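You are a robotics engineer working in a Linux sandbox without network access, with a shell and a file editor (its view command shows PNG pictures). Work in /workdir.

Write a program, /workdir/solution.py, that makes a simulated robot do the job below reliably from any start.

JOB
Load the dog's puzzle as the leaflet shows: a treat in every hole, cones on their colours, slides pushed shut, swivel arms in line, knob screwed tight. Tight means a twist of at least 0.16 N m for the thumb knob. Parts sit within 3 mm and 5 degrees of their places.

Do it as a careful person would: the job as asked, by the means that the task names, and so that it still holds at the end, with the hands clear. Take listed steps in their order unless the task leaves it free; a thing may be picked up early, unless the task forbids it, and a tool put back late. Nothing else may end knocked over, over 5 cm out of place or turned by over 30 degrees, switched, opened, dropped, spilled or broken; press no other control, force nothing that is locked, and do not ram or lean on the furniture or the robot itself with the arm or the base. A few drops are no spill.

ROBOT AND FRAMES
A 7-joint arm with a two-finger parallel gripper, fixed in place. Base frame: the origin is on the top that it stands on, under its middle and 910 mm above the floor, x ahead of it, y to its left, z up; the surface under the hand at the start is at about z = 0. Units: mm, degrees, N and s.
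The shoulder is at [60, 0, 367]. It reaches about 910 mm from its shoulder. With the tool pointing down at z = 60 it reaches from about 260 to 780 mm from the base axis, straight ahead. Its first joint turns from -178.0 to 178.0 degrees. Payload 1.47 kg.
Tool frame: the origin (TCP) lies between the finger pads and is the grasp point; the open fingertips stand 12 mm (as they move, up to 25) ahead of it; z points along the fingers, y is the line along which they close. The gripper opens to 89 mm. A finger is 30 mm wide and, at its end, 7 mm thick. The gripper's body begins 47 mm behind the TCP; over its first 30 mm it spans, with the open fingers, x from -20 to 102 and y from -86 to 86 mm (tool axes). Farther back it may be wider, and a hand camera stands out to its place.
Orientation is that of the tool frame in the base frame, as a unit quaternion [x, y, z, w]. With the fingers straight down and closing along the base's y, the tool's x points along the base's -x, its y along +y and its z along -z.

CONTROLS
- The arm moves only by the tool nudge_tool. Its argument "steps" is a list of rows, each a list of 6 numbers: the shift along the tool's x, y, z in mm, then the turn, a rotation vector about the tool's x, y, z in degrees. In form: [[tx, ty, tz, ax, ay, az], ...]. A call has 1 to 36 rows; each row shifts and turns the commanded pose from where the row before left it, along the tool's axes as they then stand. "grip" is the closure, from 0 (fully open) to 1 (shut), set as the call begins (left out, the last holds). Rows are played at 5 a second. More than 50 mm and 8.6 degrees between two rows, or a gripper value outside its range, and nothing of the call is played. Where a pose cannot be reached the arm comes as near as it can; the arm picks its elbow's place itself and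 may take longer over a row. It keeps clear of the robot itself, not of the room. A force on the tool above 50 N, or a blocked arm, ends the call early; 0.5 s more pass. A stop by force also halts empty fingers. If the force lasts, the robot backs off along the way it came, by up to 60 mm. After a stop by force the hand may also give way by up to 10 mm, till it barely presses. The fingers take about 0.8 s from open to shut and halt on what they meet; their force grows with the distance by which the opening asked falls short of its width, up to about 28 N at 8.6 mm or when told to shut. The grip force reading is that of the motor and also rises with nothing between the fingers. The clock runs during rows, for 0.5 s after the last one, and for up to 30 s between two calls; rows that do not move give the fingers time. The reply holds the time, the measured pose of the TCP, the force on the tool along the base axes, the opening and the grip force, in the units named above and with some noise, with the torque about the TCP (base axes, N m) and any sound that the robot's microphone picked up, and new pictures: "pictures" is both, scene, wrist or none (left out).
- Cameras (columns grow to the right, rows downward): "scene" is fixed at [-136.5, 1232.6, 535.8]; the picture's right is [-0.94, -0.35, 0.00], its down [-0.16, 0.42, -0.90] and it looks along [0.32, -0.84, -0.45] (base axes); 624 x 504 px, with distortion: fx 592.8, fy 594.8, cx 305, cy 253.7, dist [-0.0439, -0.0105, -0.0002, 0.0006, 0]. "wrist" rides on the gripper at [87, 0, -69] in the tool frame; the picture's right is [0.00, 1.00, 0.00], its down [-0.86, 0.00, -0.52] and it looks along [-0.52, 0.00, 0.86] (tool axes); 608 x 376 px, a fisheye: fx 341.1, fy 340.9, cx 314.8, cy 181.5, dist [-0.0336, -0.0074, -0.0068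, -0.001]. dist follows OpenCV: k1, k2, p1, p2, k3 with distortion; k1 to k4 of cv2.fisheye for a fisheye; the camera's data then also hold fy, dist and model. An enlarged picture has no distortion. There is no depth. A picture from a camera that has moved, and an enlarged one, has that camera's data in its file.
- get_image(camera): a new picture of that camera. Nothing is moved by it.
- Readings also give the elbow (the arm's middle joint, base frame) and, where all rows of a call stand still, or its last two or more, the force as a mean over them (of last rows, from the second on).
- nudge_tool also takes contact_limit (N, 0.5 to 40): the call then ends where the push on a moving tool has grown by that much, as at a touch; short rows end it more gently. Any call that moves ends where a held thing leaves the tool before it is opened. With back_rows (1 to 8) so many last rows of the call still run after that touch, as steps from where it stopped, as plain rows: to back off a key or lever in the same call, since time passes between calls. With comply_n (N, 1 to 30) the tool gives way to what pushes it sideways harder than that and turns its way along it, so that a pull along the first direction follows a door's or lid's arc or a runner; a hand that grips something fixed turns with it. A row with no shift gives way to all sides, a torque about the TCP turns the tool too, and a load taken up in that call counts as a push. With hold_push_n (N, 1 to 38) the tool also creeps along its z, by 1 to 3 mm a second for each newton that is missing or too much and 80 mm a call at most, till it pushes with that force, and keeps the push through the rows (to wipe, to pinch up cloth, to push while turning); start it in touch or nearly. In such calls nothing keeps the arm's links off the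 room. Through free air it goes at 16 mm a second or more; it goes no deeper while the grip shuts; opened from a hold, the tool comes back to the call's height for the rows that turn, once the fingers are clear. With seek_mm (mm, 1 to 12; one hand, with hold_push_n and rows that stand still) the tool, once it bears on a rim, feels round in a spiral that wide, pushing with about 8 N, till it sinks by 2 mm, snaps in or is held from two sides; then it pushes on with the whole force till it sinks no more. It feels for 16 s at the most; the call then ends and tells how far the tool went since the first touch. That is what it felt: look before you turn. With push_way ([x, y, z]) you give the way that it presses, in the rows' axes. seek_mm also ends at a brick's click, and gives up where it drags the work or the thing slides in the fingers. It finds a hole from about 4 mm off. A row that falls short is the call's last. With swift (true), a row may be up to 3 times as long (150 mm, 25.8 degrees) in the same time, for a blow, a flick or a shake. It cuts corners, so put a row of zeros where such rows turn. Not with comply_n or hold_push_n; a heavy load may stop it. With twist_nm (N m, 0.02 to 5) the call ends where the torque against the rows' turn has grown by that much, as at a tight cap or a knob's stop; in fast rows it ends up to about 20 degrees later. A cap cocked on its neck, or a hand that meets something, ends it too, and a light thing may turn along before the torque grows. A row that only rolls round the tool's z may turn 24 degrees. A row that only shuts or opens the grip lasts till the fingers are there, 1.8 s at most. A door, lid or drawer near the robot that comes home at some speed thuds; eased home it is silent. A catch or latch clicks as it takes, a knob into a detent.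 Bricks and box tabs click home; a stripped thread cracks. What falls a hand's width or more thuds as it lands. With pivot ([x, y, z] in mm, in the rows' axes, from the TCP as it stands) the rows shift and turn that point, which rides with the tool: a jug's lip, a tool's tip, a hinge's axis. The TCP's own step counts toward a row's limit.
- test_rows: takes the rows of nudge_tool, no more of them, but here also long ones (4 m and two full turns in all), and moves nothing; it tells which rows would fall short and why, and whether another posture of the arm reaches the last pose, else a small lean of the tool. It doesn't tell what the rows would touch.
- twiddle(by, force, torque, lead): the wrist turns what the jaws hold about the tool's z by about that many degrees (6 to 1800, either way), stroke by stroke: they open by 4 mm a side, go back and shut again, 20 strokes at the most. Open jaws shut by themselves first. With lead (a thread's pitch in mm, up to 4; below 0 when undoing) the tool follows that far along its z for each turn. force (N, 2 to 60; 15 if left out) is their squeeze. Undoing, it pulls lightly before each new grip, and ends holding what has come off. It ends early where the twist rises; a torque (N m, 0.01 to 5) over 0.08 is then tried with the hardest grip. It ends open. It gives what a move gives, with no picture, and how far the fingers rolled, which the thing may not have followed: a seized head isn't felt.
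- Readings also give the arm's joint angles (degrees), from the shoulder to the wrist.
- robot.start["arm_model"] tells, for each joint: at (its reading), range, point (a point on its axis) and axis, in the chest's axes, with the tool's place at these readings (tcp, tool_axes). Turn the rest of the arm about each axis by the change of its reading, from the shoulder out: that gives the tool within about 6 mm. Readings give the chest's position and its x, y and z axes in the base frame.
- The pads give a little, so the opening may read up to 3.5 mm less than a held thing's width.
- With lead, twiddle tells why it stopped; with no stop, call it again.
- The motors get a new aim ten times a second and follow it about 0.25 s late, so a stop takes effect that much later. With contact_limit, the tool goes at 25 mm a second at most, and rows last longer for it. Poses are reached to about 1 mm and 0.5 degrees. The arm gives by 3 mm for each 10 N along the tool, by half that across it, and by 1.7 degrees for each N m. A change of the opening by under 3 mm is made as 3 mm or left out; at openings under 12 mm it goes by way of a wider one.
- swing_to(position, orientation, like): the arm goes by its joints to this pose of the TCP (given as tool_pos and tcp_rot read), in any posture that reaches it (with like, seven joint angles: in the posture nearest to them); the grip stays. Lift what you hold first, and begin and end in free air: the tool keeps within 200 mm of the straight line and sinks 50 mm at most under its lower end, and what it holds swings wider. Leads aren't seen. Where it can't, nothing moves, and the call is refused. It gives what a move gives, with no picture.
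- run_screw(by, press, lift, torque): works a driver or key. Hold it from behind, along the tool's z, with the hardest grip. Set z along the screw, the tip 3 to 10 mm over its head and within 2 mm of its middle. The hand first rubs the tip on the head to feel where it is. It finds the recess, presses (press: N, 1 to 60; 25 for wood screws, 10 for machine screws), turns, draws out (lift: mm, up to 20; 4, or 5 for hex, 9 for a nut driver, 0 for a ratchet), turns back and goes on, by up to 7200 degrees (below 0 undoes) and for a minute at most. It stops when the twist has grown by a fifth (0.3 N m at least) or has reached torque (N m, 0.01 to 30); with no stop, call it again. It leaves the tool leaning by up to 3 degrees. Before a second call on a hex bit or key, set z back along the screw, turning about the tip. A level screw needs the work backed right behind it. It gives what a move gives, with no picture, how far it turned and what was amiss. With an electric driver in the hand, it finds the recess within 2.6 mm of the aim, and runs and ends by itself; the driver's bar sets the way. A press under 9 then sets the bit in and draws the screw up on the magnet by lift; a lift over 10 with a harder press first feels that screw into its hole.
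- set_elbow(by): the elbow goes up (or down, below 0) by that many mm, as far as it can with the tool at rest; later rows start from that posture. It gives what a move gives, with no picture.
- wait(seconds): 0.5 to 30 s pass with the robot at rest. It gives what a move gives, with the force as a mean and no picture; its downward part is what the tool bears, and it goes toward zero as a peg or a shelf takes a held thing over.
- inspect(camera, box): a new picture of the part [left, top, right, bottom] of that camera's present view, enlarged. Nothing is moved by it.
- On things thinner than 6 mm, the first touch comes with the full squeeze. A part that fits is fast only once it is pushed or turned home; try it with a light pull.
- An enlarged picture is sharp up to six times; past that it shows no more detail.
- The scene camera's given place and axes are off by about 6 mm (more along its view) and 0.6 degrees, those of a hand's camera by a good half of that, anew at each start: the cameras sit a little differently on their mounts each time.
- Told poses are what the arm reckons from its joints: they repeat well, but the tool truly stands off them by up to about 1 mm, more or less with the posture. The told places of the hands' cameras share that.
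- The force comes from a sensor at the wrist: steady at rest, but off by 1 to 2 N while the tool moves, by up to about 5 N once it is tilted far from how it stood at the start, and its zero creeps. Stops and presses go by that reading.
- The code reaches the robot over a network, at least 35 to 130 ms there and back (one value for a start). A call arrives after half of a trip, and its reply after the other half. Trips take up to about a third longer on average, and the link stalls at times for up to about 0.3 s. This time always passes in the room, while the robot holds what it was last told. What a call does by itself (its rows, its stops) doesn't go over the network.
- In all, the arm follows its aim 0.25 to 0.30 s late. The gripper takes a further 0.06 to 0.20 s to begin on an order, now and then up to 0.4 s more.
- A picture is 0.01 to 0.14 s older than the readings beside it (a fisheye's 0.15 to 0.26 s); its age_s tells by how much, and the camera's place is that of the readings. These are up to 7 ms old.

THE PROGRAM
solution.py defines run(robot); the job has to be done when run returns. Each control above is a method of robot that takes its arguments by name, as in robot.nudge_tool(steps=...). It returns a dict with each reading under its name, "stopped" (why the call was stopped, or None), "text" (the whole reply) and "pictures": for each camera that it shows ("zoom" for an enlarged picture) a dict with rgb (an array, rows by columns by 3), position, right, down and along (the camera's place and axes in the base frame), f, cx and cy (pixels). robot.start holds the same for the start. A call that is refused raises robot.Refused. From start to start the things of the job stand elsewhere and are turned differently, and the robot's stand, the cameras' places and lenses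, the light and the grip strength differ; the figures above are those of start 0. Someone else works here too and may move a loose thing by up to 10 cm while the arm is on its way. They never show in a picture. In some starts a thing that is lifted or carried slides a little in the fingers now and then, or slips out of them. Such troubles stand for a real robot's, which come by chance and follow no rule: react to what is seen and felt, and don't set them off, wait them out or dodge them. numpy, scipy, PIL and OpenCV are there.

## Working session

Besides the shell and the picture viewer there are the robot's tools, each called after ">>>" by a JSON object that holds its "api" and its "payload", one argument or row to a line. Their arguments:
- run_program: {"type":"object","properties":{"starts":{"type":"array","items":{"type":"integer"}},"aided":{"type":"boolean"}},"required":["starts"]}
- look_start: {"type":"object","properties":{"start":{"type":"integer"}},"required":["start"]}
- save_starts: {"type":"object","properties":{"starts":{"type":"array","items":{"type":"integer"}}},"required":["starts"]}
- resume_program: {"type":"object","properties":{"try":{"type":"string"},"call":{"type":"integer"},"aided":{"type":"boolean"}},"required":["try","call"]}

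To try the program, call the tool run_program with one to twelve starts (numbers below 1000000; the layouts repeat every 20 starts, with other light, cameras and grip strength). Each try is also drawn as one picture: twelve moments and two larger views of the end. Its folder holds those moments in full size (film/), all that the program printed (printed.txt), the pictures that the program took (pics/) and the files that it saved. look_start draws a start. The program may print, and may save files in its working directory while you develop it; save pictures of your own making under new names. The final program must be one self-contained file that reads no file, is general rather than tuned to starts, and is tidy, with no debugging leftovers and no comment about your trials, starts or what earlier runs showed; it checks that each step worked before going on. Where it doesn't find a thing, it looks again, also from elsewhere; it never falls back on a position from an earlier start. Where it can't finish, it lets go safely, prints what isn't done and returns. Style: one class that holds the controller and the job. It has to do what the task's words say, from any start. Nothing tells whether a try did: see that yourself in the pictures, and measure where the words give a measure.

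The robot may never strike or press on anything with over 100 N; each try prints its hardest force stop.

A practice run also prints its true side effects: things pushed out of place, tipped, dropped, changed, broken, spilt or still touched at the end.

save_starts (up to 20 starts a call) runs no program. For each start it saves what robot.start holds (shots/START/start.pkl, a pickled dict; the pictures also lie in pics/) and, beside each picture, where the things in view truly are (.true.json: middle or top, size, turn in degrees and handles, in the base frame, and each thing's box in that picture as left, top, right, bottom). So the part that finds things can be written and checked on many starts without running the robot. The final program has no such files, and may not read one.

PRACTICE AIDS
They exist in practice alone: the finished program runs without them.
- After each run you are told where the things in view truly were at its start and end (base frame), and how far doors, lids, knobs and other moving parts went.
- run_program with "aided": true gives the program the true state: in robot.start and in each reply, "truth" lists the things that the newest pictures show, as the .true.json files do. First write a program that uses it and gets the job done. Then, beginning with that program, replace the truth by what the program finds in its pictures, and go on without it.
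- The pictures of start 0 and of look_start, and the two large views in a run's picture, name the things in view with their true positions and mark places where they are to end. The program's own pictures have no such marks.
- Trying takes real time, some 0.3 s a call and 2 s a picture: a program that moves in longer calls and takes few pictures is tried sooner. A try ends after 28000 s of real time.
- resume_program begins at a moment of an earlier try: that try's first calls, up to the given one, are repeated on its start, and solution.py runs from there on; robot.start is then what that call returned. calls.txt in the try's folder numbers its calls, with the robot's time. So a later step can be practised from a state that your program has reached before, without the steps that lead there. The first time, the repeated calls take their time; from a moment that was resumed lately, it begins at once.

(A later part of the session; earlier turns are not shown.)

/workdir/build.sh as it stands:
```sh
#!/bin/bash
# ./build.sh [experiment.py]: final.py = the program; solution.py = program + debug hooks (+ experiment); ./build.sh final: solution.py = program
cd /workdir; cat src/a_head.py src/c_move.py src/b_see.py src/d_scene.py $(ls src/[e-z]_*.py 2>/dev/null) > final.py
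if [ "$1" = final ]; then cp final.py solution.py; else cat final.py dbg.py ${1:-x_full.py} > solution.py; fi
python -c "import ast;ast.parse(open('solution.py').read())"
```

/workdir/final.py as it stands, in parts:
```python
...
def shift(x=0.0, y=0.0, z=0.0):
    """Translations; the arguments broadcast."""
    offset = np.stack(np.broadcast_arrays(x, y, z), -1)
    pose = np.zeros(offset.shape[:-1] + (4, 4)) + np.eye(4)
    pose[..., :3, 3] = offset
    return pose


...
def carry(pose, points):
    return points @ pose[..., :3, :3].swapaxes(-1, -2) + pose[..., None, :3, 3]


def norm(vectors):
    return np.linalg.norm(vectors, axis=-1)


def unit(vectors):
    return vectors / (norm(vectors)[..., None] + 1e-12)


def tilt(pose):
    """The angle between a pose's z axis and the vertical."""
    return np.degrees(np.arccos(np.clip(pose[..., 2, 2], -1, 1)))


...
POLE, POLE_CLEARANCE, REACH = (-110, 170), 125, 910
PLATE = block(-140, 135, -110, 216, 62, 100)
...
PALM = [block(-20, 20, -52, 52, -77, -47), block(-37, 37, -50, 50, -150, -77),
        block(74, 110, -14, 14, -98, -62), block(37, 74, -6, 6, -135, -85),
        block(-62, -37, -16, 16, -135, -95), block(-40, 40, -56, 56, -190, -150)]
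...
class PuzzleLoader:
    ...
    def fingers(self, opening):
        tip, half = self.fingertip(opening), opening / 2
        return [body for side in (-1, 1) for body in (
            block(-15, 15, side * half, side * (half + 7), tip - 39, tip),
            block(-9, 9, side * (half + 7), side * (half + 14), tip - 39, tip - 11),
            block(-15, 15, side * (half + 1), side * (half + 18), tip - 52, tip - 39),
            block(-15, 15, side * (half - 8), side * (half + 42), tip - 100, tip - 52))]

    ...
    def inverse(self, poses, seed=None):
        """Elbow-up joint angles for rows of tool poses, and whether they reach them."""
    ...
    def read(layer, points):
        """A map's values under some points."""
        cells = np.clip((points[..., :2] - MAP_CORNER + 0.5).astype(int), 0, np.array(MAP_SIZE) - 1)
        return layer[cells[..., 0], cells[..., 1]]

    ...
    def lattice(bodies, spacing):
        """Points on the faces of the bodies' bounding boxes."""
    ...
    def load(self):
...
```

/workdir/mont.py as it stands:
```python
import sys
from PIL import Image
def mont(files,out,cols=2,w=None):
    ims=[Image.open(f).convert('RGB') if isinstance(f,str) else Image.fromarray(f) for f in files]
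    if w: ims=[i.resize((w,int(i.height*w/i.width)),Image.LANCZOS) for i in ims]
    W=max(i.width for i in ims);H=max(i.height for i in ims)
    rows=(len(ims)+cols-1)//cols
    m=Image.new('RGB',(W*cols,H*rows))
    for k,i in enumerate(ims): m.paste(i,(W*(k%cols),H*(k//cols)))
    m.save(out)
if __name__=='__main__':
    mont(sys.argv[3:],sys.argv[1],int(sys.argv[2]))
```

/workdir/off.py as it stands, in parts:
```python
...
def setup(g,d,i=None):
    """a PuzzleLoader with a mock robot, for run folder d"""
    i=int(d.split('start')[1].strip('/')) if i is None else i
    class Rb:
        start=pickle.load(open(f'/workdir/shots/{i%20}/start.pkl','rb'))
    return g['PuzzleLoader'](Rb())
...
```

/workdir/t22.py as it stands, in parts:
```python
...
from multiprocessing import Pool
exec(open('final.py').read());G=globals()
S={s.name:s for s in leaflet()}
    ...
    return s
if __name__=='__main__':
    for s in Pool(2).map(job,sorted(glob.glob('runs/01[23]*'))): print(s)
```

```bash
cd /workdir && cat > t23.py <<'EOF'
from off import *
import re,collections
exec(open('final.py').read());G=globals()
D=pickle.load(open('runs/018_start1/self.pkl','rb'));c=setup(G,'start1')
C=collections.Counter((d['side'],re.sub(r'[\d.]+ (mm|degrees)','#',d['text'])[:150]) for d in D)
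if __name__=='__main__':
    for k,v in C.most_common(14): print(v,k)
B=[]
for d in D:
    m=re.match(r"would fall short: row 2 \(row 2: the arm would meet the robot's body; short by ([\d.]+) mm and ([\d.]+) deg",d['text'])
    if m and float(m[2])<.5:
        n=unit((d['a']-d['b'])[:3,3]);d['stop']=shift(*n*float(m[1]))@d['b'];d['short']=float(m[1]);B.append(d)
def boxd(p,body):
    lo,hi=body.corners.min(0),body.corners.max(0);q=np.maximum(lo-p,p-hi)
    return norm(np.maximum(q,0))+np.minimum(q.max(-1),0)
if __name__=='__main__':
    print(len(B))
    for d in B[:200:4]:
        parts=c.fingers(d['opening'])+PALM
        ds=np.array([boxd(carry(d['stop'],c.lattice([b],4)),PLATE).min() for b in parts]);p=d['stop']
        print(d['side'],d['opening'],p[:3,3].round(),'lean %.0f'%(180-tilt(p)),'short',d['short'],'min %.1f'%ds.min(),'body',ds.argmin(),'tcp %.0f'%boxd(p[:3,3],PLATE))
EOF
python t23.py
```

```text
204 ('left', "would fall short: row 2 (row 2: the arm would meet the robot's body; short by # and #; no clear posture reaches the last pose from here)")
84 ('right', "would fall short: row 2 (row 2: the arm would meet the robot's body; short by # and #; no clear posture reaches the last pose from here)")
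78 ('front', "would fall short: row 2 (row 2: the arm would meet the robot's body; short by # and #; no clear posture reaches the last pose from here)")
27 ('left', 'every row is in reach')
20 ('left', "would fall short: row 2 (row 2: the arm would meet the robot's body; short by # and #; no clear posture reaches the last pose from here; it does with ")
11 ('right', 'would fall short: row 2 (row 2: joint 4 at its end (1 is at the shoulder); short by # and #; no clear posture reaches the last pose from here)')
6 ('front', 'would fall short: row 2 (row 2: joint 4 at its end (1 is at the shoulder); short by # and #; no clear posture reaches the last pose from here)')
4 ('left', "would fall short: row 2 (row 2: the arm would meet the robot's body; short by # and #; another posture of the arm reaches the last pose)")
3 ('front', 'would fall short: row 2 (row 2: joint 2, 4 at its end (1 is at the shoulder); short by # and #; another posture of the arm reaches the last pose)')
3 ('front', "would fall short: row 2 (row 2: the arm would meet the robot's body; short by # and #; no clear posture reaches the last pose from here; it does with ")
3 ('front', 'every row is in reach')
2 ('left', "would fall short: row 1, 2 (row 1: the arm would meet the robot's body; short by # and #; no clear posture reaches the last pose from here)")
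2 ('left', 'would fall short: row 2 (row 2: joint 4 at its end (1 is at the shoulder); short by # and #; another posture of the arm reaches the last pose)')
2 ('front', 'would fall short: row 2 (row 2: joint 4 at its end (1 is at the shoulder); short by # and #; no clear posture reaches the last pose from here; it does')
397
left 30 [-28. 239. 125.] lean 40 short 53.0 min 2.2 body 0 tcp 34
left 30 [-13. 234. 106.] lean 0 short 48.0 min 1.6 body 0 tcp 19
left 30 [ 17. 234.  68.] lean 20 short 48.0 min -0.3 body 0 tcp 18
left 30 [ -2. 277.  27.] lean 10 short 91.0 min 3.4 body 10 tcp 70
left 30 [ 91. 246. 147.] lean 55 short 60.0 min 23.3 body 4 tcp 56
left 30 [  6. 282.  48.] lean 0 short 96.0 min 7.1 body 3 tcp 68
left 30 [ 89. 259.  35.] lean 10 short 73.0 min -1.7 body 3 tcp 51
left 30 [ 23. 252.  73.] lean 30 short 66.0 min -2.1 body 7 tcp 36
left 30 [ 64. 240. 111.] lean 30 short 54.0 min 1.1 body 4 tcp 27
left 30 [ -4. 252. 106.] lean 40 short 66.0 min 2.6 body 4 tcp 36
left 30 [ 64. 244.  58.] lean 30 short 58.0 min -2.2 body 5 tcp 28
left 30 [ 23. 251.  59.] lean 20 short 65.0 min -4.4 body 3 tcp 35
left 30 [ 27. 280.  15.] lean 10 short 94.0 min -7.8 body 10 tcp 79
left 30 [-20. 256.  79.] lean 30 short 70.0 min -5.3 body 10 tcp 40
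left 30 [ 19. 258.  38.] lean 40 short 72.0 min -1.9 body 7 tcp 48
left 30 [ 64. 252.  64.] lean 0 short 66.0 min -7.1 body 7 tcp 36
left 30 [-20. 272.  48.] lean 10 short 86.0 min 2.7 body 3 tcp 58
left 30 [  3. 241. 116.] lean 55 short 55.0 min 2.2 body 4 tcp 30
left 30 [ 85. 234.  39.] lean 20 short 48.0 min 7.4 body 7 tcp 29
left 30 [107. 241.  93.] lean 55 short 55.0 min -1.9 body 10 tcp 25
left 30 [ 28. 240.  98.] lean 0 short 54.0 min 1.0 body 4 tcp 24
left 30 [  6. 246.  36.] lean 0 short 60.0 min 0.4 body 8 tcp 40
left 30 [ -3. 251.  31.] lean 55 short 65.0 min -2.2 body 3 tcp 47
left 30 [ 59. 247. 106.] lean 10 short 61.0 min 0.8 body 4 tcp 32
left 30 [102. 274.  50.] lean 10 short 88.0 min 2.5 body 3 tcp 59
left 30 [ 77. 247.  98.] lean 0 short 61.0 min 0.7 body 5 tcp 31
left 30 [ 72. 247.  92.] lean 55 short 61.0 min 0.2 body 4 tcp 31
left 30 [-19. 242.  87.] lean 30 short 56.0 min -2.5 body 3 tcp 26
left 30 [ 51. 247. 114.] lean 55 short 61.0 min 1.2 body 4 tcp 34
left 88.7 [-14. 271. 105.] lean 0 short 85.0 min 2.2 body 0 tcp 55
left 88.7 [ 75. 234.  37.] lean 20 short 48.0 min -1.3 body 8 tcp 31
left 88.7 [ 83. 250.  76.] lean 20 short 64.0 min 1.8 body 4 tcp 34
left 88.7 [-12. 269.  64.] lean 0 short 83.0 min 0.3 body 2 tcp 53
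left 88.7 [ 76. 269.  74.] lean 20 short 83.0 min 1.6 body 4 tcp 53
left 88.7 [ 82. 285.  32.] lean 20 short 99.0 min -5.1 body 7 tcp 75
left 88.7 [108. 277.  71.] lean 10 short 91.0 min 0.3 body 3 tcp 61
left 88.7 [-11. 237. 116.] lean 0 short 51.0 min 3.3 body 0 tcp 26
left 88.7 [ 20. 244. 114.] lean 40 short 58.0 min 1.3 body 4 tcp 31
left 88.7 [ 22. 297.  44.] lean 0 short 111.0 min -6.1 body 3 tcp 83
left 88.7 [ 92. 275.  74.] lean 0 short 89.0 min 0.5 body 6 tcp 59
left 88.7 [ 78. 314.  17.] lean 55 short 128.0 min -3.8 body 10 tcp 108
left 88.7 [ 58. 263.  49.] lean 30 short 77.0 min -0.4 body 4 tcp 49
left 88.7 [ 95. 212. 131.] lean 30 short 26.0 min 1.8 body 0 tcp 31
left 88.7 [ 52. 196. 119.] lean 0 short 10.0 min 6.3 body 4 tcp 19
left 88.7 [-30. 306.  80.] lean 55 short 120.0 min -3.1 body 10 tcp 90
left 88.7 [ 69. 230. 107.] lean 55 short 44.0 min 1.7 body 4 tcp 16
left 88.7 [ -6. 255. 126.] lean 55 short 69.0 min 1.0 body 4 tcp 47
left 88.7 [ 11. 192. 122.] lean 0 short 6.0 min 9.0 body 4 tcp 22
left 88.7 [ 39. 258.  74.] lean 0 short 72.0 min 0.2 body 2 tcp 42
left 88.7 [ 72. 283.  91.] lean 40 short 97.0 min -4.5 body 10 tcp 67
```

```bash
cd /workdir && cat > t24.py <<'EOF'
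from t23 import *
def info(p,opening,J=None):
    parts=c.fingers(opening)+PALM
    P=[carry(p,c.lattice([b],3)) for b in parts]
    ds=np.array([boxd(q,PLATE).min() for q in P]);A=np.vstack(P)
    col=np.where(A[:,2]<420,norm(A[:,:2]-(60,0)),999).min();pole=norm(A[:,:2]-POLE).min()
    j,ok=c.inverse(p[None]);j=j[0] if J is None else J
    return ds.min(),ds.argmin(),col,pole,j,ok[0]
p=shift(137.3,-131.4,128.6);p[:3,:3]=Rotation.from_quat([0.846,-0.504,-0.15,-0.087]).as_matrix()
print(info(p,21.2))
R=[info(d['stop'],d['opening']) for d in B];m=np.array([r[0] for r in R])
print(np.quantile(m,[.05,.25,.5,.75,.9,.95]))
for b in range(14):
    k=[r[0] for r in R if r[1]==b]
    if k: print(b,len(k),np.quantile(k,[0,.5,.9]))
for d,r in zip(B,R):
    if r[0]>9: print(d['side'],d['opening'],d['stop'][:3,3].round(),'lean %.0f'%(180-tilt(d['stop'])),'short',d['short'],'plate %.0f b%d col %.0f pole %.0f'%r[:4],r[4].round(),r[5])
EOF
python t24.py
```

```text
(np.float64(8.79506852436207), np.int64(0), np.float64(126.54362909924413), np.float64(361.72230761373686), array([-59.94, -20.82,   0.  , 174.65,   0.47,  46.15,   1.27]), np.True_)
[-6.01 -0.2   1.83 12.11 20.84 39.1 ]
0 83 [-2.23  2.48 24.05]
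1 13 [ 0.69  2.6  18.63]
2 14 [-2.34  0.22 26.01]
3 59 [-10.64  -0.96  12.98]
4 87 [-2.41  2.3  21.27]
5 20 [-1.56  1.59 43.04]
6 6 [-2.69 -0.13  1.75]
7 54 [-10.61   1.76  15.09]
8 12 [-3.66  0.98 19.17]
9 6 [-3.72 14.03 17.96]
10 40 [-7.81  9.14 49.83]
12 3 [ 0.16 10.96 18.28]
left 30 [ 91. 246. 147.] lean 55 short 60.0 plate 23 b4 col 191 pole 40 [119.   8.  -0. 154. -48.  66. 158.] True
left 30 [100. 327. 116.] lean 55 short 141.0 plate 77 b4 col 294 pole 208 [ 99.  37.  -3. 112. -18.  84. 173.] False
left 30 [-29. 266. 119.] lean 30 short 80.0 plate 22 b1 col 230 pole 34 [123.   5.  -0. 152. -34.  47. -51.] True
left 30 [ 11. 263. 119.] lean 55 short 77.0 plate 16 b10 col 234 pole 26 [123.  25.  -0. 133. -28.  74. -85.] True
left 30 [ 30. 381. 129.] lean 55 short 195.0 plate 135 b4 col 352 pole 217 [  96.   47.    1.   90.   -5.   98. -173.] False
left 88.7 [108. 191. 125.] lean 0 short 5.0 plate 13 b0 col 101 pole 144 [  76.  -30.   -0.  179.    0.   26. -153.] False
left 88.7 [109. 190. 131.] lean 0 short 4.0 plate 18 b0 col 133 pole 152 [ 75. -33.   0. 179.   0.  29.  24.] False
left 88.7 [  5. 199. 126.] lean 0 short 13.0 plate 14 b0 col 145 pole 44 [105. -26.   0. 179.   0.  24.  29.] False
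left 88.7 [ 58. 362.  45.] lean 20 short 176.0 plate 69 b10 col 274 pole 189 [ 99.  28.  -5. 134. -12.  37. 173.] False
left 88.7 [ 18. 245. 103.] lean 30 short 59.0 plate 12 b0 col 188 pole 30 [110.   9.  -0. 151. -19.  49. -89.] True
left 88.7 [ 21. 262. 138.] lean 20 short 76.0 plate 39 b0 col 200 pole 32 [ 108.   -7.   -0.  161.  -28.   40. -103.] True
left 88.7 [ 11. 192. 122.] lean 0 short 6.0 plate 9 b4 col 112 pole 61 [104. -28.  -0. 179.   0.  24.  92.] False
left 88.7 [  7. 189. 142.] lean 30 short 3.0 plate 12 b4 col 136 pole 28 [  96.   -6.    0.  159.   11.   56. -114.] True
left 88.7 [  0. 236. 130.] lean 40 short 50.0 plate 24 b0 col 197 pole 67 [115.  12.  -0. 142. -13.  65.  74.] True
left 88.7 [-11. 258. 127.] lean 55 short 72.0 plate 16 b4 col 203 pole 21 [132.  21.  -0. 138. -34.  72. 153.] True
front 30 [255. 179. 124.] lean 0 short 150.0 plate 87 b10 col 158 pole 260 [  42.  -11.   -0.  170.    0.   20. -161.] True
front 30 [202. -24.  65.] lean 0 short 97.0 plate 9 b7 col 81 pole 310 [ -10. -107.   -0.  179.    0.   78.  108.] False
front 30 [183. -31. 131.] lean 30 short 78.0 plate 28 b0 col 61 pole 259 [   7.  -20.    0.  176.  -18.   53. -129.] True
front 30 [184. -34.  89.] lean 30 short 79.0 plate 19 b0 col 61 pole 295 [-24.  -2.   0. 171.  10.  41. 164.] True
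front 30 [185.  77.  29.] lean 40 short 80.0 plate 11 b12 col 121 pole 248 [ 49.  24.  -0. 158. -29.  38.  64.] True
front 30 [188.   8.  47.] lean 20 short 83.0 plate 10 b7 col 88 pole 311 [  3.   7.   0. 176.  46.  17.   4.] True
front 30 [205. -39.  26.] lean 20 short 100.0 plate 16 b9 col 80 pole 291 [ -19.   17.    3.  169.   73.   17. -173.] False
front 30 [205. -32.  21.] lean 0 short 100.0 plate 12 b3 col 88 pole 305 [ -12.   28.    0.  179.    0.  -31. -105.] False
front 30 [242.  33.  86.] lean 0 short 137.0 plate 48 b10 col 81 pole 267 [  10.  -13.   -0.  179.    0.    8. -159.] False
front 30 [261. 161. 146.] lean 0 short 156.0 plate 109 b4 col 156 pole 261 [  39.  -19.   -0.  171.    0.   27. -154.] True
front 30 [175.  23. 119.] lean 20 short 70.0 plate 13 b0 col 59 pole 229 [  13.  -28.   -0.  179.   -2.   46. -148.] False
front 88.7 [203. 179. 136.] lean 55 short 98.0 plate 45 b4 col 122 pole 281 [  7.  -3.  -0. 174.  76.  57. -63.] True
front 88.7 [163.  20.  84.] lean 55 short 58.0 plate 16 b4 col 83 pole 251 [ 46.  19.  -0. 159. -21.  57.  79.] True
front 88.7 [245. -18. 124.] lean 0 short 140.0 plate 62 b4 col 119 pole 339 [ -6. -35.   0. 179.   0.  29.  45.] False
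front 88.7 [155. 101. 138.] lean 55 short 50.0 plate 13 b10 col 62 pole 225 [-12.  -3.  -0. 172.  40.  63.  52.] True
front 88.7 [189. -46. 146.] lean 55 short 84.0 plate 46 b0 col 70 pole 286 [ 24.   2.  -0. 163. -28.  68. -38.] True
front 88.7 [211. 178. 102.] lean 0 short 106.0 plate 17 b5 col 159 pole 234 [ 50.  -9.  -0. 176.   0.  13. 126.] True
front 88.7 [136. 105. 111.] lean 30 short 31.0 plate 12 b4 col 72 pole 157 [ 63.  -9.  -0. 172.  -9.  48. -73.] True
front 88.7 [118. 205. 145.] lean 10 short 13.0 plate 23 b0 col 114 pole 122 [  71.  -44.    0.  179.   12.   29. -115.] False
front 88.7 [159.  56. 144.] lean 55 short 54.0 plate 41 b0 col 69 pole 234 [ 49.   7.  -0. 156. -10.  72. 117.] True
front 88.7 [251. -43. 135.] lean 0 short 146.0 plate 98 b10 col 85 pole 315 [-13. -35.   0. 179.   0.  31. 173.] False
front 88.7 [280.  16. 140.] lean 0 short 175.0 plate 108 b10 col 110 pole 326 [  4. -27.  -0. 179.   0.  28. 170.] True
front 88.7 [189.  35. 100.] lean 30 short 84.0 plate 14 b0 col 78 pole 271 [  7.  -5.   0. 171.   9.  44. -84.] True
right 30 [  90. -203.  111.] lean 0 short 123.0 plate 58 b7 col 117 pole 314 [-82. -20.  -0. 179.   0.  18. 146.] False
right 30 [  -6. -160.   70.] lean 20 short 80.0 plate 17 b3 col 84 pole 261 [-118.    1.    0.  172.   27.   26.  149.] True
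right 30 [ -13. -153.   44.] lean 0 short 73.0 plate 20 b8 col 107 pole 273 [-116.   12.    0.  179.    0.  -16.  -23.] False
right 30 [   1. -199.  138.] lean 0 short 119.0 plate 64 b5 col 140 pole 325 [-106.  -30.   -0.  179.    0.   29.   47.] False
right 30 [  16. -185.   95.] lean 0 short 105.0 plate 47 b3 col 79 pole 289 [-103.  -17.   -0.  179.   -0.   12. -173.] False
right 30 [   4. -161.  112.] lean 40 short 81.0 plate 19 b4 col 135 pole 300 [-124.    6.    0.  157.   15.   57.   22.] True
right 30 [  78. -143.  135.] lean 55 short 63.0 plate 15 b4 col 88 pole 327 [ -48.    8.   -0.  157.  -24.   68. -150.] True
right 30 [103. -91. 148.] lean 55 short 11.0 plate 12 b0 col 68 pole 301 [-49.   5.  -0. 158.  -7.  72.  62.] True
right 30 [  20. -184.   52.] lean 0 short 104.0 plate 14 b10 col 78 pole 284 [-102.    8.   -1.  179.   -2.  -10. -173.] False
right 30 [  19. -134.   16.] lean 40 short 54.0 plate 13 b10 col 104 pole 284 [-96.  28.  -0. 156. -18.  36. 173.] True
right 30 [  21. -166.   86.] lean 40 short 86.0 plate 20 b4 col 136 pole 317 [-112.   13.    0.  155.   10.   52.   15.] True
right 30 [  98. -180.   36.] lean 0 short 100.0 plate 17 b9 col 116 pole 340 [-78.  17.  -0. 179.   0. -17.  46.] False
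right 30 [  48. -163.  119.] lean 30 short 83.0 plate 22 b0 col 123 pole 339 [-72. -12.  -0. 172. -29.  46.  -1.] True
right 30 [   1. -174.   81.] lean 0 short 94.0 plate 16 b3 col 85 pole 293 [-109.  -11.   -0.  179.    0.    6. -155.] False
right 30 [  54. -149.   66.] lean 0 short 69.0 plate 18 b7 col 87 pole 296 [-92. -26.   0. 179.   0.  11.   4.] False
right 30 [   8. -197.  149.] lean 0 short 117.0 plate 66 b4 col 147 pole 317 [-105.  -36.   -0.  179.    0.   35.   92.] False
right 30 [  89. -164.   73.] lean 30 short 84.0 plate 19 b3 col 127 pole 351 [-70.   7.  -0. 165. -18.  38. -63.] True
right 30 [-18. -86. 146.] lean 40 short 6.0 plate 11 b4 col 85 pole 233 [-125.   -9.   -0.  165.   -4.   64. -145.] True
right 30 [ -13. -165.   65.] lean 40 short 85.0 plate 21 b0 col 146 pole 312 [-116.   19.    0.  151.    3.   50. -108.] True
right 30 [  88. -188.   55.] lean 0 short 108.0 plate 32 b8 col 124 pole 341 [-81.   7.   0. 179.  -0.  -8.  43.] False
right 30 [   9. -150.  125.] lean 40 short 70.0 plate 16 b0 col 125 pole 273 [-112.    3.    0.  157.    3.   60.  142.] True
right 30 [  81. -154.   66.] lean 30 short 74.0 plate 10 b10 col 71 pole 260 [-102.    4.    0.  172.   54.   32.   92.] True
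right 30 [ 108. -159.  104.] lean 30 short 79.0 plate 21 b0 col 135 pole 371 [-54.  -5.  -0. 170. -29.  43.  29.] True
right 30 [  66. -183.   38.] lean 0 short 103.0 plate 19 b9 col 116 pole 331 [-88.  16.   0. 179.   0. -16. -43.] False
right 30 [  37. -165.   19.] lean 30 short 85.0 plate 20 b12 col 129 pole 336 [-83.  22.  -1. 163. -62.  27.  71.] True
right 30 [ -29. -164.  118.] lean 10 short 84.0 plate 25 b1 col 103 pole 289 [-113.  -27.   -0.  179.  -22.   27. -123.] False
right 30 [ 100. -200.   72.] lean 0 short 120.0 plate 34 b10 col 93 pole 322 [ -79.   -1.   -0.  179.    0.    0. -173.] False
right 30 [  40. -168.   49.] lean 20 short 88.0 plate 16 b7 col 134 pole 320 [-98.   9.   0. 170.   7.  21.  37.] True
right 30 [  75. -188.   53.] lean 0 short 108.0 plate 15 b10 col 79 pole 310 [ -85.    8.   -0.  179.   -0.   -9. -167.] False
right 30 [   3. -198.   31.] lean 0 short 118.0 plate 30 b3 col 147 pole 318 [-106.   18.    0.  176.   -0.  -15.  -99.] True
right 30 [  -6. -164.   92.] lean 30 short 84.0 plate 21 b4 col 136 pole 309 [-92.  -2.  -0. 170. -40.  38.  83.] True
right 30 [  30. -159.   71.] lean 40 short 79.0 plate 16 b4 col 120 pole 311 [-92.  15.  -0. 156. -11.  49. 171.] True
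right 30 [  52. -216.   16.] lean 0 short 136.0 plate 18 b10 col 142 pole 352 [ -92.   24.    0.  173.    0.  -17. -137.] True
right 30 [ 103. -138.   18.] lean 55 short 58.0 plate 11 b7 col 110 pole 321 [-94.  38.   0. 145.  20.  53.  85.] True
right 30 [  23. -151.   57.] lean 40 short 71.0 plate 13 b4 col 120 pole 303 [-89.  18.  -0. 158. -20.  44. 171.] True
right 30 [ -19. -146.  147.] lean 20 short 66.0 plate 26 b0 col 109 pole 282 [-100.  -37.   -0.  179.  -24.   48.  -69.] False
right 30 [  19. -186.   40.] lean 40 short 106.0 plate 11 b10 col 138 pole 340 [-77.  22.  -0. 158. -52.  40. -64.] True
right 30 [ -21. -219.   39.] lean 20 short 139.0 plate 15 b10 col 184 pole 295 [-115.   16.    1.  160.   50.   22.   70.] True
right 30 [  66. -164.   81.] lean 30 short 84.0 plate 15 b7 col 117 pole 336 [-71.   2.  -0. 169. -34.  37. 136.] True
right 88.7 [  15. -175.   60.] lean 40 short 95.0 plate 21 b4 col 132 pole 319 [-103.   20.   -0.  151.   -1.   49.  119.] True
right 88.7 [  83. -141.  115.] lean 55 short 61.0 plate 18 b4 col 121 pole 323 [ -83.   18.    0.  148.    2.   70. -164.] True
right 88.7 [  34. -185.   55.] lean 30 short 105.0 plate 21 b4 col 126 pole 323 [-106.   14.    0.  159.   18.   36.   75.] True
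right 88.7 [ -16. -230.   20.] lean 0 short 150.0 plate 16 b10 col 132 pole 325 [-108.   22.    0.  169.   -0.  -12. -170.] True
right 88.7 [   8. -153.   73.] lean 0 short 73.0 plate 21 b2 col 100 pole 280 [-109.  -17.    0.  179.    0.    7.  -26.] False
right 88.7 [  47. -195.   28.] lean 40 short 115.0 plate 11 b3 col 134 pole 312 [-115.   26.    1.  153.   41.   40. -173.] False
right 88.7 [  -8. -186.   68.] lean 0 short 106.0 plate 15 b3 col 123 pole 307 [-110.    0.   -0.  179.   -0.   -1.  -56.] False
right 88.7 [  85. -151.   82.] lean 40 short 71.0 plate 20 b4 col 132 pole 333 [-85.  12.   0. 157.   5.  51.   2.] True
right 88.7 [  36. -206.   51.] lean 0 short 126.0 plate 10 b7 col 120 pole 327 [-97.  10.  -0. 178.  -0.  -8. 104.] True
right 88.7 [  51. -174.   52.] lean 10 short 94.0 plate 14 b10 col 65 pole 281 [-82.   8.  -0. 172.  91.  10. 109.] True
right 88.7 [  -5. -160.   49.] lean 10 short 80.0 plate 20 b10 col 76 pole 249 [-105.    7.    1.  176.   39.    8.  136.] True
right 88.7 [ 102. -202.  129.] lean 0 short 122.0 plate 43 b5 col 119 pole 349 [-78. -27.  -0. 179.   0.  26. 105.] False
right 88.7 [ -26. -165.   44.] lean 55 short 85.0 plate 18 b4 col 170 pole 302 [-109.   36.   -0.  136.   -8.   63.   22.] True
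right 88.7 [  46. -178.   54.] lean 40 short 98.0 plate 17 b4 col 132 pole 313 [-107.   20.    0.  153.   18.   46.   17.] True
right 88.7 [ 106. -177.   32.] lean 0 short 97.0 plate 12 b9 col 120 pole 346 [-75.  19.   0. 179.   0. -19. -21.] False
right 88.7 [  62. -153.   47.] lean 30 short 73.0 plate 16 b4 col 82 pole 301 [-75.  14.  -5. 166. -21.  30. 173.] False
right 88.7 [  71. -205.  106.] lean 0 short 125.0 plate 44 b5 col 137 pole 312 [-87. -17.  -0. 179.   0.  16. 132.] False
right 88.7 [   1. -121.  113.] lean 20 short 41.0 plate 10 b4 col 100 pole 249 [-105.  -23.   -0.  179.  -14.   41.   36.] False
right 88.7 [  59. -164.  104.] lean 30 short 84.0 plate 32 b0 col 79 pole 274 [-109.   -5.    0.  170.   27.   43.  137.] True
right 88.7 [  98. -240.   16.] lean 0 short 160.0 plate 19 b10 col 135 pole 364 [ -81.   24.    0.  169.   -0.  -13. -164.] True
right 88.7 [  -6. -181.   58.] lean 30 short 101.0 plate 15 b7 col 121 pole 317 [-95.  12.  -0. 163. -39.  34. 157.] True
right 88.7 [  46. -180.   91.] lean 0 short 100.0 plate 28 b2 col 116 pole 319 [-94. -19.   0. 179.   0.  12. -39.] False
right 88.7 [  80. -207.   45.] lean 55 short 127.0 plate 15 b7 col 137 pole 367 [-52.  32.  -0. 146. -43.  56. 159.] True
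right 88.7 [ 106. -166.   91.] lean 40 short 86.0 plate 20 b0 col 118 pole 341 [ -94.   10.    1.  158.   21.   51. -173.] False
right 88.7 [ -22. -103.  139.] lean 20 short 23.0 plate 24 b0 col 49 pole 220 [-126.  -30.   -0.  178.   -2.   52. -173.] False
right 88.7 [  57. -210.  136.] lean 0 short 130.0 plate 78 b0 col 100 pole 322 [ -91.  -29.   -0.  179.    0.   28. -169.] False
right 88.7 [  14. -170.   24.] lean 40 short 90.0 plate 14 b5 col 127 pole 317 [-110.   28.    0.  150.    7.   42.   86.] True
right 88.7 [  98. -183.   70.] lean 55 short 103.0 plate 21 b4 col 137 pole 366 [-57.  29.  -0. 142. -21.  64. 127.] True
right 88.7 [   4. -196.  116.] lean 0 short 116.0 plate 38 b0 col 114 pole 299 [-106.  -23.   -0.  179.    0.   20. -147.] False
right 88.7 [ -16. -158.   53.] lean 40 short 78.0 plate 16 b4 col 130 pole 294 [-105.   21.   -0.  153.  -15.   46.  160.] True
right 88.7 [  45. -172.   60.] lean 55 short 92.0 plate 20 b4 col 132 pole 331 [-99.  32.   0. 139.   4.  64.  82.] True
right 88.7 [  19. -166.   37.] lean 40 short 86.0 plate 10 b10 col 127 pole 285 [-112.   24.    0.  152.   12.   43.  110.] True
right 88.7 [   0. -170.   80.] lean 0 short 90.0 plate 37 b2 col 70 pole 255 [-109.  -11.   -0.  179.    0.    5.  169.] False
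right 88.7 [ -22. -179.  102.] lean 30 short 99.0 plate 18 b0 col 146 pole 289 [-119.    4.    0.  158.    7.   48. -133.] True
right 88.7 [  17. -167.   37.] lean 55 short 87.0 plate 20 b0 col 132 pole 335 [-100.   36.   -0.  137.   -4.   61.  -54.] True
right 88.7 [  34. -201.  149.] lean 0 short 121.0 plate 59 b4 col 141 pole 316 [-97. -37.   0. 179.   0.  35.  33.] False
right 88.7 [  -2. -157.   71.] lean 20 short 77.0 plate 19 b7 col 134 pole 290 [-117.    0.    0.  173.   25.   26.  -40.] True
```

```bash
cd /workdir; ./build.sh; wc -l src/*.py; cat src/a_head.py
```

```text
  240 src/a_head.py
  321 src/b_see.py
  287 src/c_move.py
  266 src/d_scene.py
  152 src/e_plan.py
  388 src/f_job.py
 1654 total
"""Loads the dog's puzzle as its leaflet shows, guided by the wrist camera.

The robot surveys the counter, calibrates its camera on the puzzle's base and then
fetches part after part: it measures the part, plans a grasp that suits both the
pick and the seat, measures the part again in the fingers, seats it by touch and
looks whether it sits. Lengths are in mm, angles in degrees, poses are 4x4 matrices.
"""
from itertools import islice
from types import SimpleNamespace as Record

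import cv2
import numpy as np
from scipy import ndimage
from scipy.spatial.transform import Rotation

X, Y, Z = np.eye(3)


def shift(x=0.0, y=0.0, z=0.0):
    """Translations; the arguments broadcast."""
    offset = np.stack(np.broadcast_arrays(x, y, z), -1)
    pose = np.zeros(offset.shape[:-1] + (4, 4)) + np.eye(4)
    pose[..., :3, 3] = offset
    return pose


def turn(axis, angle):
    """Rotations about a unit axis through the origin; the angle broadcasts."""
    cross = np.zeros((4, 4))
    cross[:3, :3] = np.cross(np.eye(3), axis)
    angle = np.radians(angle)[..., None, None]
    return np.eye(4) + np.sin(angle) * cross + (1 - np.cos(angle)) * (cross @ cross)


def step(vector):
    """The pose for a shift and a rotation vector, six numbers."""
    pose = shift(*vector[:3])
    pose[:3, :3] = Rotation.from_rotvec(vector[3:], degrees=True).as_matrix()
    return pose


def gap(start, end):
    """Shift and rotation vector from one pose to another, along the base axes."""
    spin = Rotation.from_matrix(end[..., :3, :3] @ start[..., :3, :3].swapaxes(-1, -2))
    return np.concatenate([end[..., :3, 3] - start[..., :3, 3], spin.as_rotvec(degrees=True)], -1)


def moved(pose, vector):
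    """The pose after a shift and a turn about its own origin, along the base axes."""
    return shift(*pose[:3, 3]) @ step(vector) @ shift(*-pose[:3, 3]) @ pose


def between(start, end, length, angle):
    """The poses on the straight way to an end pose, at most that length and angle apart."""
    way = gap(start, end)
    count = int(max(norm(way[:3]) / length, norm(way[3:]) / angle)) + 1
    return np.array([moved(start, way * index / count) for index in range(1, count + 1)])


def carry(pose, points):
    return points @ pose[..., :3, :3].swapaxes(-1, -2) + pose[..., None, :3, 3]


def norm(vectors):
    return np.linalg.norm(vectors, axis=-1)


def unit(vectors):
    return vectors / (norm(vectors)[..., None] + 1e-12)


def tilt(pose):
    """The angle between a pose's z axis and the vertical."""
    return np.degrees(np.arccos(np.clip(pose[..., 2, 2], -1, 1)))


def heading(vector):
    return np.degrees(np.arctan2(vector[..., 1], vector[..., 0]))


def dotted(starts, ends, left, right, sharp):
    """Points along edges, as rows: place, direction, both faces' normals, length, sharpness."""
    lengths = norm(ends - starts)
    counts = np.ceil(lengths / 4).astype(int)
    edge = np.repeat(np.arange(len(counts)), counts)
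    along = np.concatenate([(np.arange(n) + 0.5) / n for n in counts])[:, None]
    run = (ends - starts)[edge]
    return np.c_[starts[edge] + along * run, unit(run), left[edge], right[edge],
                 lengths[edge] / counts[edge], sharp[edge]]


def solid(profile, core=(0, 0), at=(0, 0), sides=32):
    """A convex body: a profile of (radius, height) swept round a rectangle of half sizes core."""
    radius, height = np.array(profile, float).T
    angle = (np.arange(sides) + 0.5) * 2 * np.pi / sides
    spoke = np.c_[np.cos(angle), np.sin(angle)]
    plan = at + np.sign(spoke) * core + radius[:, None, None] * spoke
    rings = np.dstack([plan, np.repeat(height[:, None], sides, 1)])
    out, up = np.r_[0, np.diff(height), 0][:, None], np.r_[-1, -np.diff(radius), 1][:, None]
    facing = angle + np.pi / sides
    faces = unit(np.dstack([out * np.cos(facing), out * np.sin(facing), up + 0 * facing]))
    starts = np.r_[rings, rings[:-1]].reshape(-1, 3)
    ends = np.r_[np.roll(rings, -1, 1), rings[1:]].reshape(-1, 3)
    left = np.r_[faces[:-1], np.roll(faces[1:-1], 1, 1)].reshape(-1, 3)
    right = np.r_[faces[1:], faces[1:-1]].reshape(-1, 3)
    normals = np.unique(faces.reshape(-1, 3).round(9), axis=0)
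    corners = rings.reshape(-1, 3)
    return Record(corners=corners, normals=normals, offsets=(corners @ normals.T).max(0),
                  edges=dotted(starts, ends, left, right, (left * right).sum(1) < 0.75))


def block(x0, x1, y0, y1, z0, z1):
    return solid([(0, z0), (0, z1)], (abs(x1 - x0) / 2, abs(y1 - y0) / 2),
                 ((x0 + x1) / 2, (y0 + y1) / 2), 4)


def mark(x, y, z, facing=1):
    """The edge points of a line through some points of a level face: a rim or a painted line."""
    points = np.stack(np.broadcast_arrays(x, y, z), -1)
    normals = np.tile(facing * Z, (len(points) - 1, 1))
    return dotted(points[:-1], points[1:], normals, normals, np.ones(len(normals)))


def circle(radius, x, y, z, facing=1):
    angle = np.linspace(0, 2 * np.pi, 33)
    return mark(x + radius * np.cos(angle), y + radius * np.sin(angle), z, facing)


def shape(solids, marks=(), seen_from=-1, **traits):
    """A thing made of convex bodies; its edges below the height seen_from are not used."""
    corners = np.vstack([body.corners for body in solids])
    edges = np.vstack([body.edges for body in solids] + list(marks))
    return Record(solids=solids, corners=corners, middle=(corners.min(0) + corners.max(0)) / 2,
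                  edges=edges[edges[:, 2] > seen_from], **traits)


def part_model(solids, marks=(), round=True, squeeze=8, spins=(0,), aside=(0, 2.5, 5, 8, 11),
               span=0, lowest=-99, rests=(0,), rights=0, count=1, **traits):
    """A part, standing on z = 0, and how it may be held.

    width: between the pads, of which they are asked for squeeze less; side, span: the heights and
    the half length where they can bear; spins: their directions; aside: how far they may be off its
    axis; lowest: the height that they must stay above; rests: the tilts in which it may be found;
    rights: the tilt from which it falls back on its foot; count: how many there are.
    """
    return shape(solids, marks, round=round, squeeze=squeeze, spins=spins, span=span, lowest=lowest,
                 aside=np.unique(np.r_[aside, np.negative(aside)]), rests=rests, rights=rights,
                 count=count, **traits)


def seat_for(kind, name, pose, rim, routes=None, fall=0):
    """A part's place: rim is the top of what it has to pass, fall how far it may be let fall.

    Each of the routes lists the poses through which it is pushed home.
    """
    routes = pose[None, None] if routes is None else routes
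    return Record(kind=kind, name=name, pose=pose, rim=rim, routes=routes, fall=fall)


# The puzzle, in the frame of its base: x along the long side, y away from the channel.
DECK, CHANNEL_Y, CHANNEL_FLOOR, POST_Y, POST_TOP = 34.0, -66.0, 26.0, 40.0, 104.2
RINGS = {'blue': (110, 5), 'green': (110, 70), 'yellow': (-110, 70), 'red': (-110, 5)}
BASE = shape(
    [solid([(8.2, 0), (8.2, DECK)], (141.8, 96.8)),
     solid([(4, DECK), (4, POST_TOP - 1), (3, POST_TOP)], at=(0, POST_Y), sides=16)]
    + [block(45.3 * i, 111.9 * i, CHANNEL_Y + 18.15 * j, CHANNEL_Y + 31.9 * j, DECK, DECK + 3.3)
       for i in (-1, 1) for j in (-1, 1)],
    [circle(radius, x, y, DECK) for x, y in RINGS.values() for radius in (22.75, 28.4)]
    + [mark((-42, 42), CHANNEL_Y + side, DECK) for side in (-23.5, 23.6)],
    seen_from=DECK - 0.1, round=False)
CHANNEL = block(-105, 105, CHANNEL_Y - 23, CHANNEL_Y + 23, 0, CHANNEL_FLOOR)
WELLS = ([solid([(28, DECK - 5), (28, DECK)], at=place, sides=16) for place in RINGS.values()]
         + [solid([(14, 20), (14, CHANNEL_FLOOR)], at=(x, CHANNEL_Y), sides=16) for x in (-80, 80)])
KNOB_TWIST, KNOB_LEAD = 0.25, 1.25      # N m, with a margin over the 0.16 asked for; mm a turn
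BASE_TINT = np.array([1.42, 1.0, 0.42])  # of its wood, in linear light

PARTS = {
    'arm': part_model(
        [solid([(8.2, 0), (8.2, 23)], (51.8, 14.8))],
        [circle(4.5, 0, 0, 23), circle(14.9, -36, 0, 23), circle(14.9, 36, 0, 23)],
        colour='white', round=False, width=46, side=(0, 23), span=48, aside=(0, 15, 30), count=2),
    'lid': part_model(
        [solid([(8.2, 0), (8.2, 11.8)], (51.7, 14.8))], [circle(4.5, 0, 0, 11.8)],
        colour='brown', round=False, width=46, side=(0, 12), span=48, aside=(0, 15, 30)),
    'slide': part_model(
        [solid([(4, 0), (4, 6.8)], (21, 19)), solid([(8, 6.8), (8, 26), (6, 28)])],
        colour='brown', round=False, width=16, squeeze=3.7, side=(7, 26), spins=range(60, 121, 15),
        aside=(0, 4, 8), lowest=9, count=2),
    'treat': part_model(
        [solid([(9, 0), (11, 2), (11, 14), (9, 16)], sides=24)], [circle(5.15, 0, 0, 16)],
        colour='brown', width=22, squeeze=2.5, side=(2, 14), rests=(0, 38, 90), rights=28, count=10),
    'knob': part_model(
        [solid([(8.7, 0), (8.7, 5)]), solid([(8.7, 5), (14.7, 7), (14.7, 20), (11.75, 23)])],
        [circle(4.1, 0, 0, 0, -1)],
        colour='black', width=29.5, side=(7, 20), rests=(0, 60, 90, 180), rights=8),
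    **{colour: part_model(
        [solid([(19.6, 0), (21, 1.6), (21, 30), (11, 46), (6, 50)])], [circle(18.5, 0, 0, 0, -1)],
        colour=colour, width=42, squeeze=4, side=(2, 30), aside=(0, 4, 8, 12),
        rests=(0, 18, 90, 122), rights=15) for colour in RINGS},
}


def leaflet():
    """The seats, in the order in which the leaflet fills them."""
    sides = (('left', -1), ('right', 1))
    for colour, (x, y) in RINGS.items():
        yield seat_for('treat', f'treat under the {colour} cone', shift(x, y, 18.3), DECK, fall=20)
    for side, sign in sides:
        yield seat_for('treat', f'treat under the {side} slide', shift(sign * 80, CHANNEL_Y, 8),
                       CHANNEL_FLOOR, fall=28)
    for side, sign in sides:
        routes = shift(np.linspace((0, -15, 15), [sign * 80.3] * 3, 4).T, CHANNEL_Y, CHANNEL_FLOOR)
        yield seat_for('slide', f'{side} slide', routes[0, -1], DECK, routes)
    for colour, (x, y) in RINGS.items():
        yield seat_for(colour, f'{colour} cone', shift(x, y, 24), DECK)
    for tier, z in (('lower', DECK), ('upper', DECK + 23)):
        yield seat_for('arm', f'{tier} swivel arm', shift(0, POST_Y, z), POST_TOP)
        for side, sign in sides:
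            yield seat_for('treat', f'{side} treat in the {tier} arm',
                           shift(sign * 36, POST_Y, z + 4.7), z + 23, fall=22)
    yield seat_for('lid', 'lid', shift(0, POST_Y, DECK + 46), POST_TOP)
    yield seat_for('knob', 'knob', shift(0, POST_Y, DECK + 58), POST_TOP,
                   shift(0, POST_Y, POST_TOP - 2)[None, None])


# The robot's own stand and its hand behind the fingers (tool frame).
POLE, POLE_CLEARANCE, REACH = (-110, 170), 125, 910
PLATE = block(-140, 135, -110, 216, 62, 100)
STAND = [PLATE, solid([(107, 0), (107, 62)]), solid([(65, 100), (65, 430)], at=(60, 0)),
         solid([(45, 100), (45, 900)], at=POLE)]
PALM = [block(-20, 20, -52, 52, -77, -47), block(-37, 37, -50, 50, -150, -77),
        block(74, 110, -14, 14, -98, -62), block(37, 74, -6, 6, -135, -85),
        block(-62, -37, -16, 16, -135, -95), block(-40, 40, -56, 56, -190, -150)]
FULL_OPENING, PLAY = 88.7, 8.0      # PLAY: how much wider than a part the fingers open
BLOCKED = 1e4                       # the cost of what can't be done
GOOD_FIT, FAIR_FIT = 0.8, 0.6       # shares of a model's edges found in the pictures
CREDIBLE = 1.35                     # the merit from which a sighting is taken for a real part
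MAT_HEIGHT, PARTS_HEIGHT, CLUTTER_HEIGHT = 10.0, 70.0, 340.0
FLIP = np.diag([1.0, -1.0, -1.0, 1.0])
MAP_CORNER, MAP_SIZE = np.array([-450.0, -900.0]), (1380, 1800)
```

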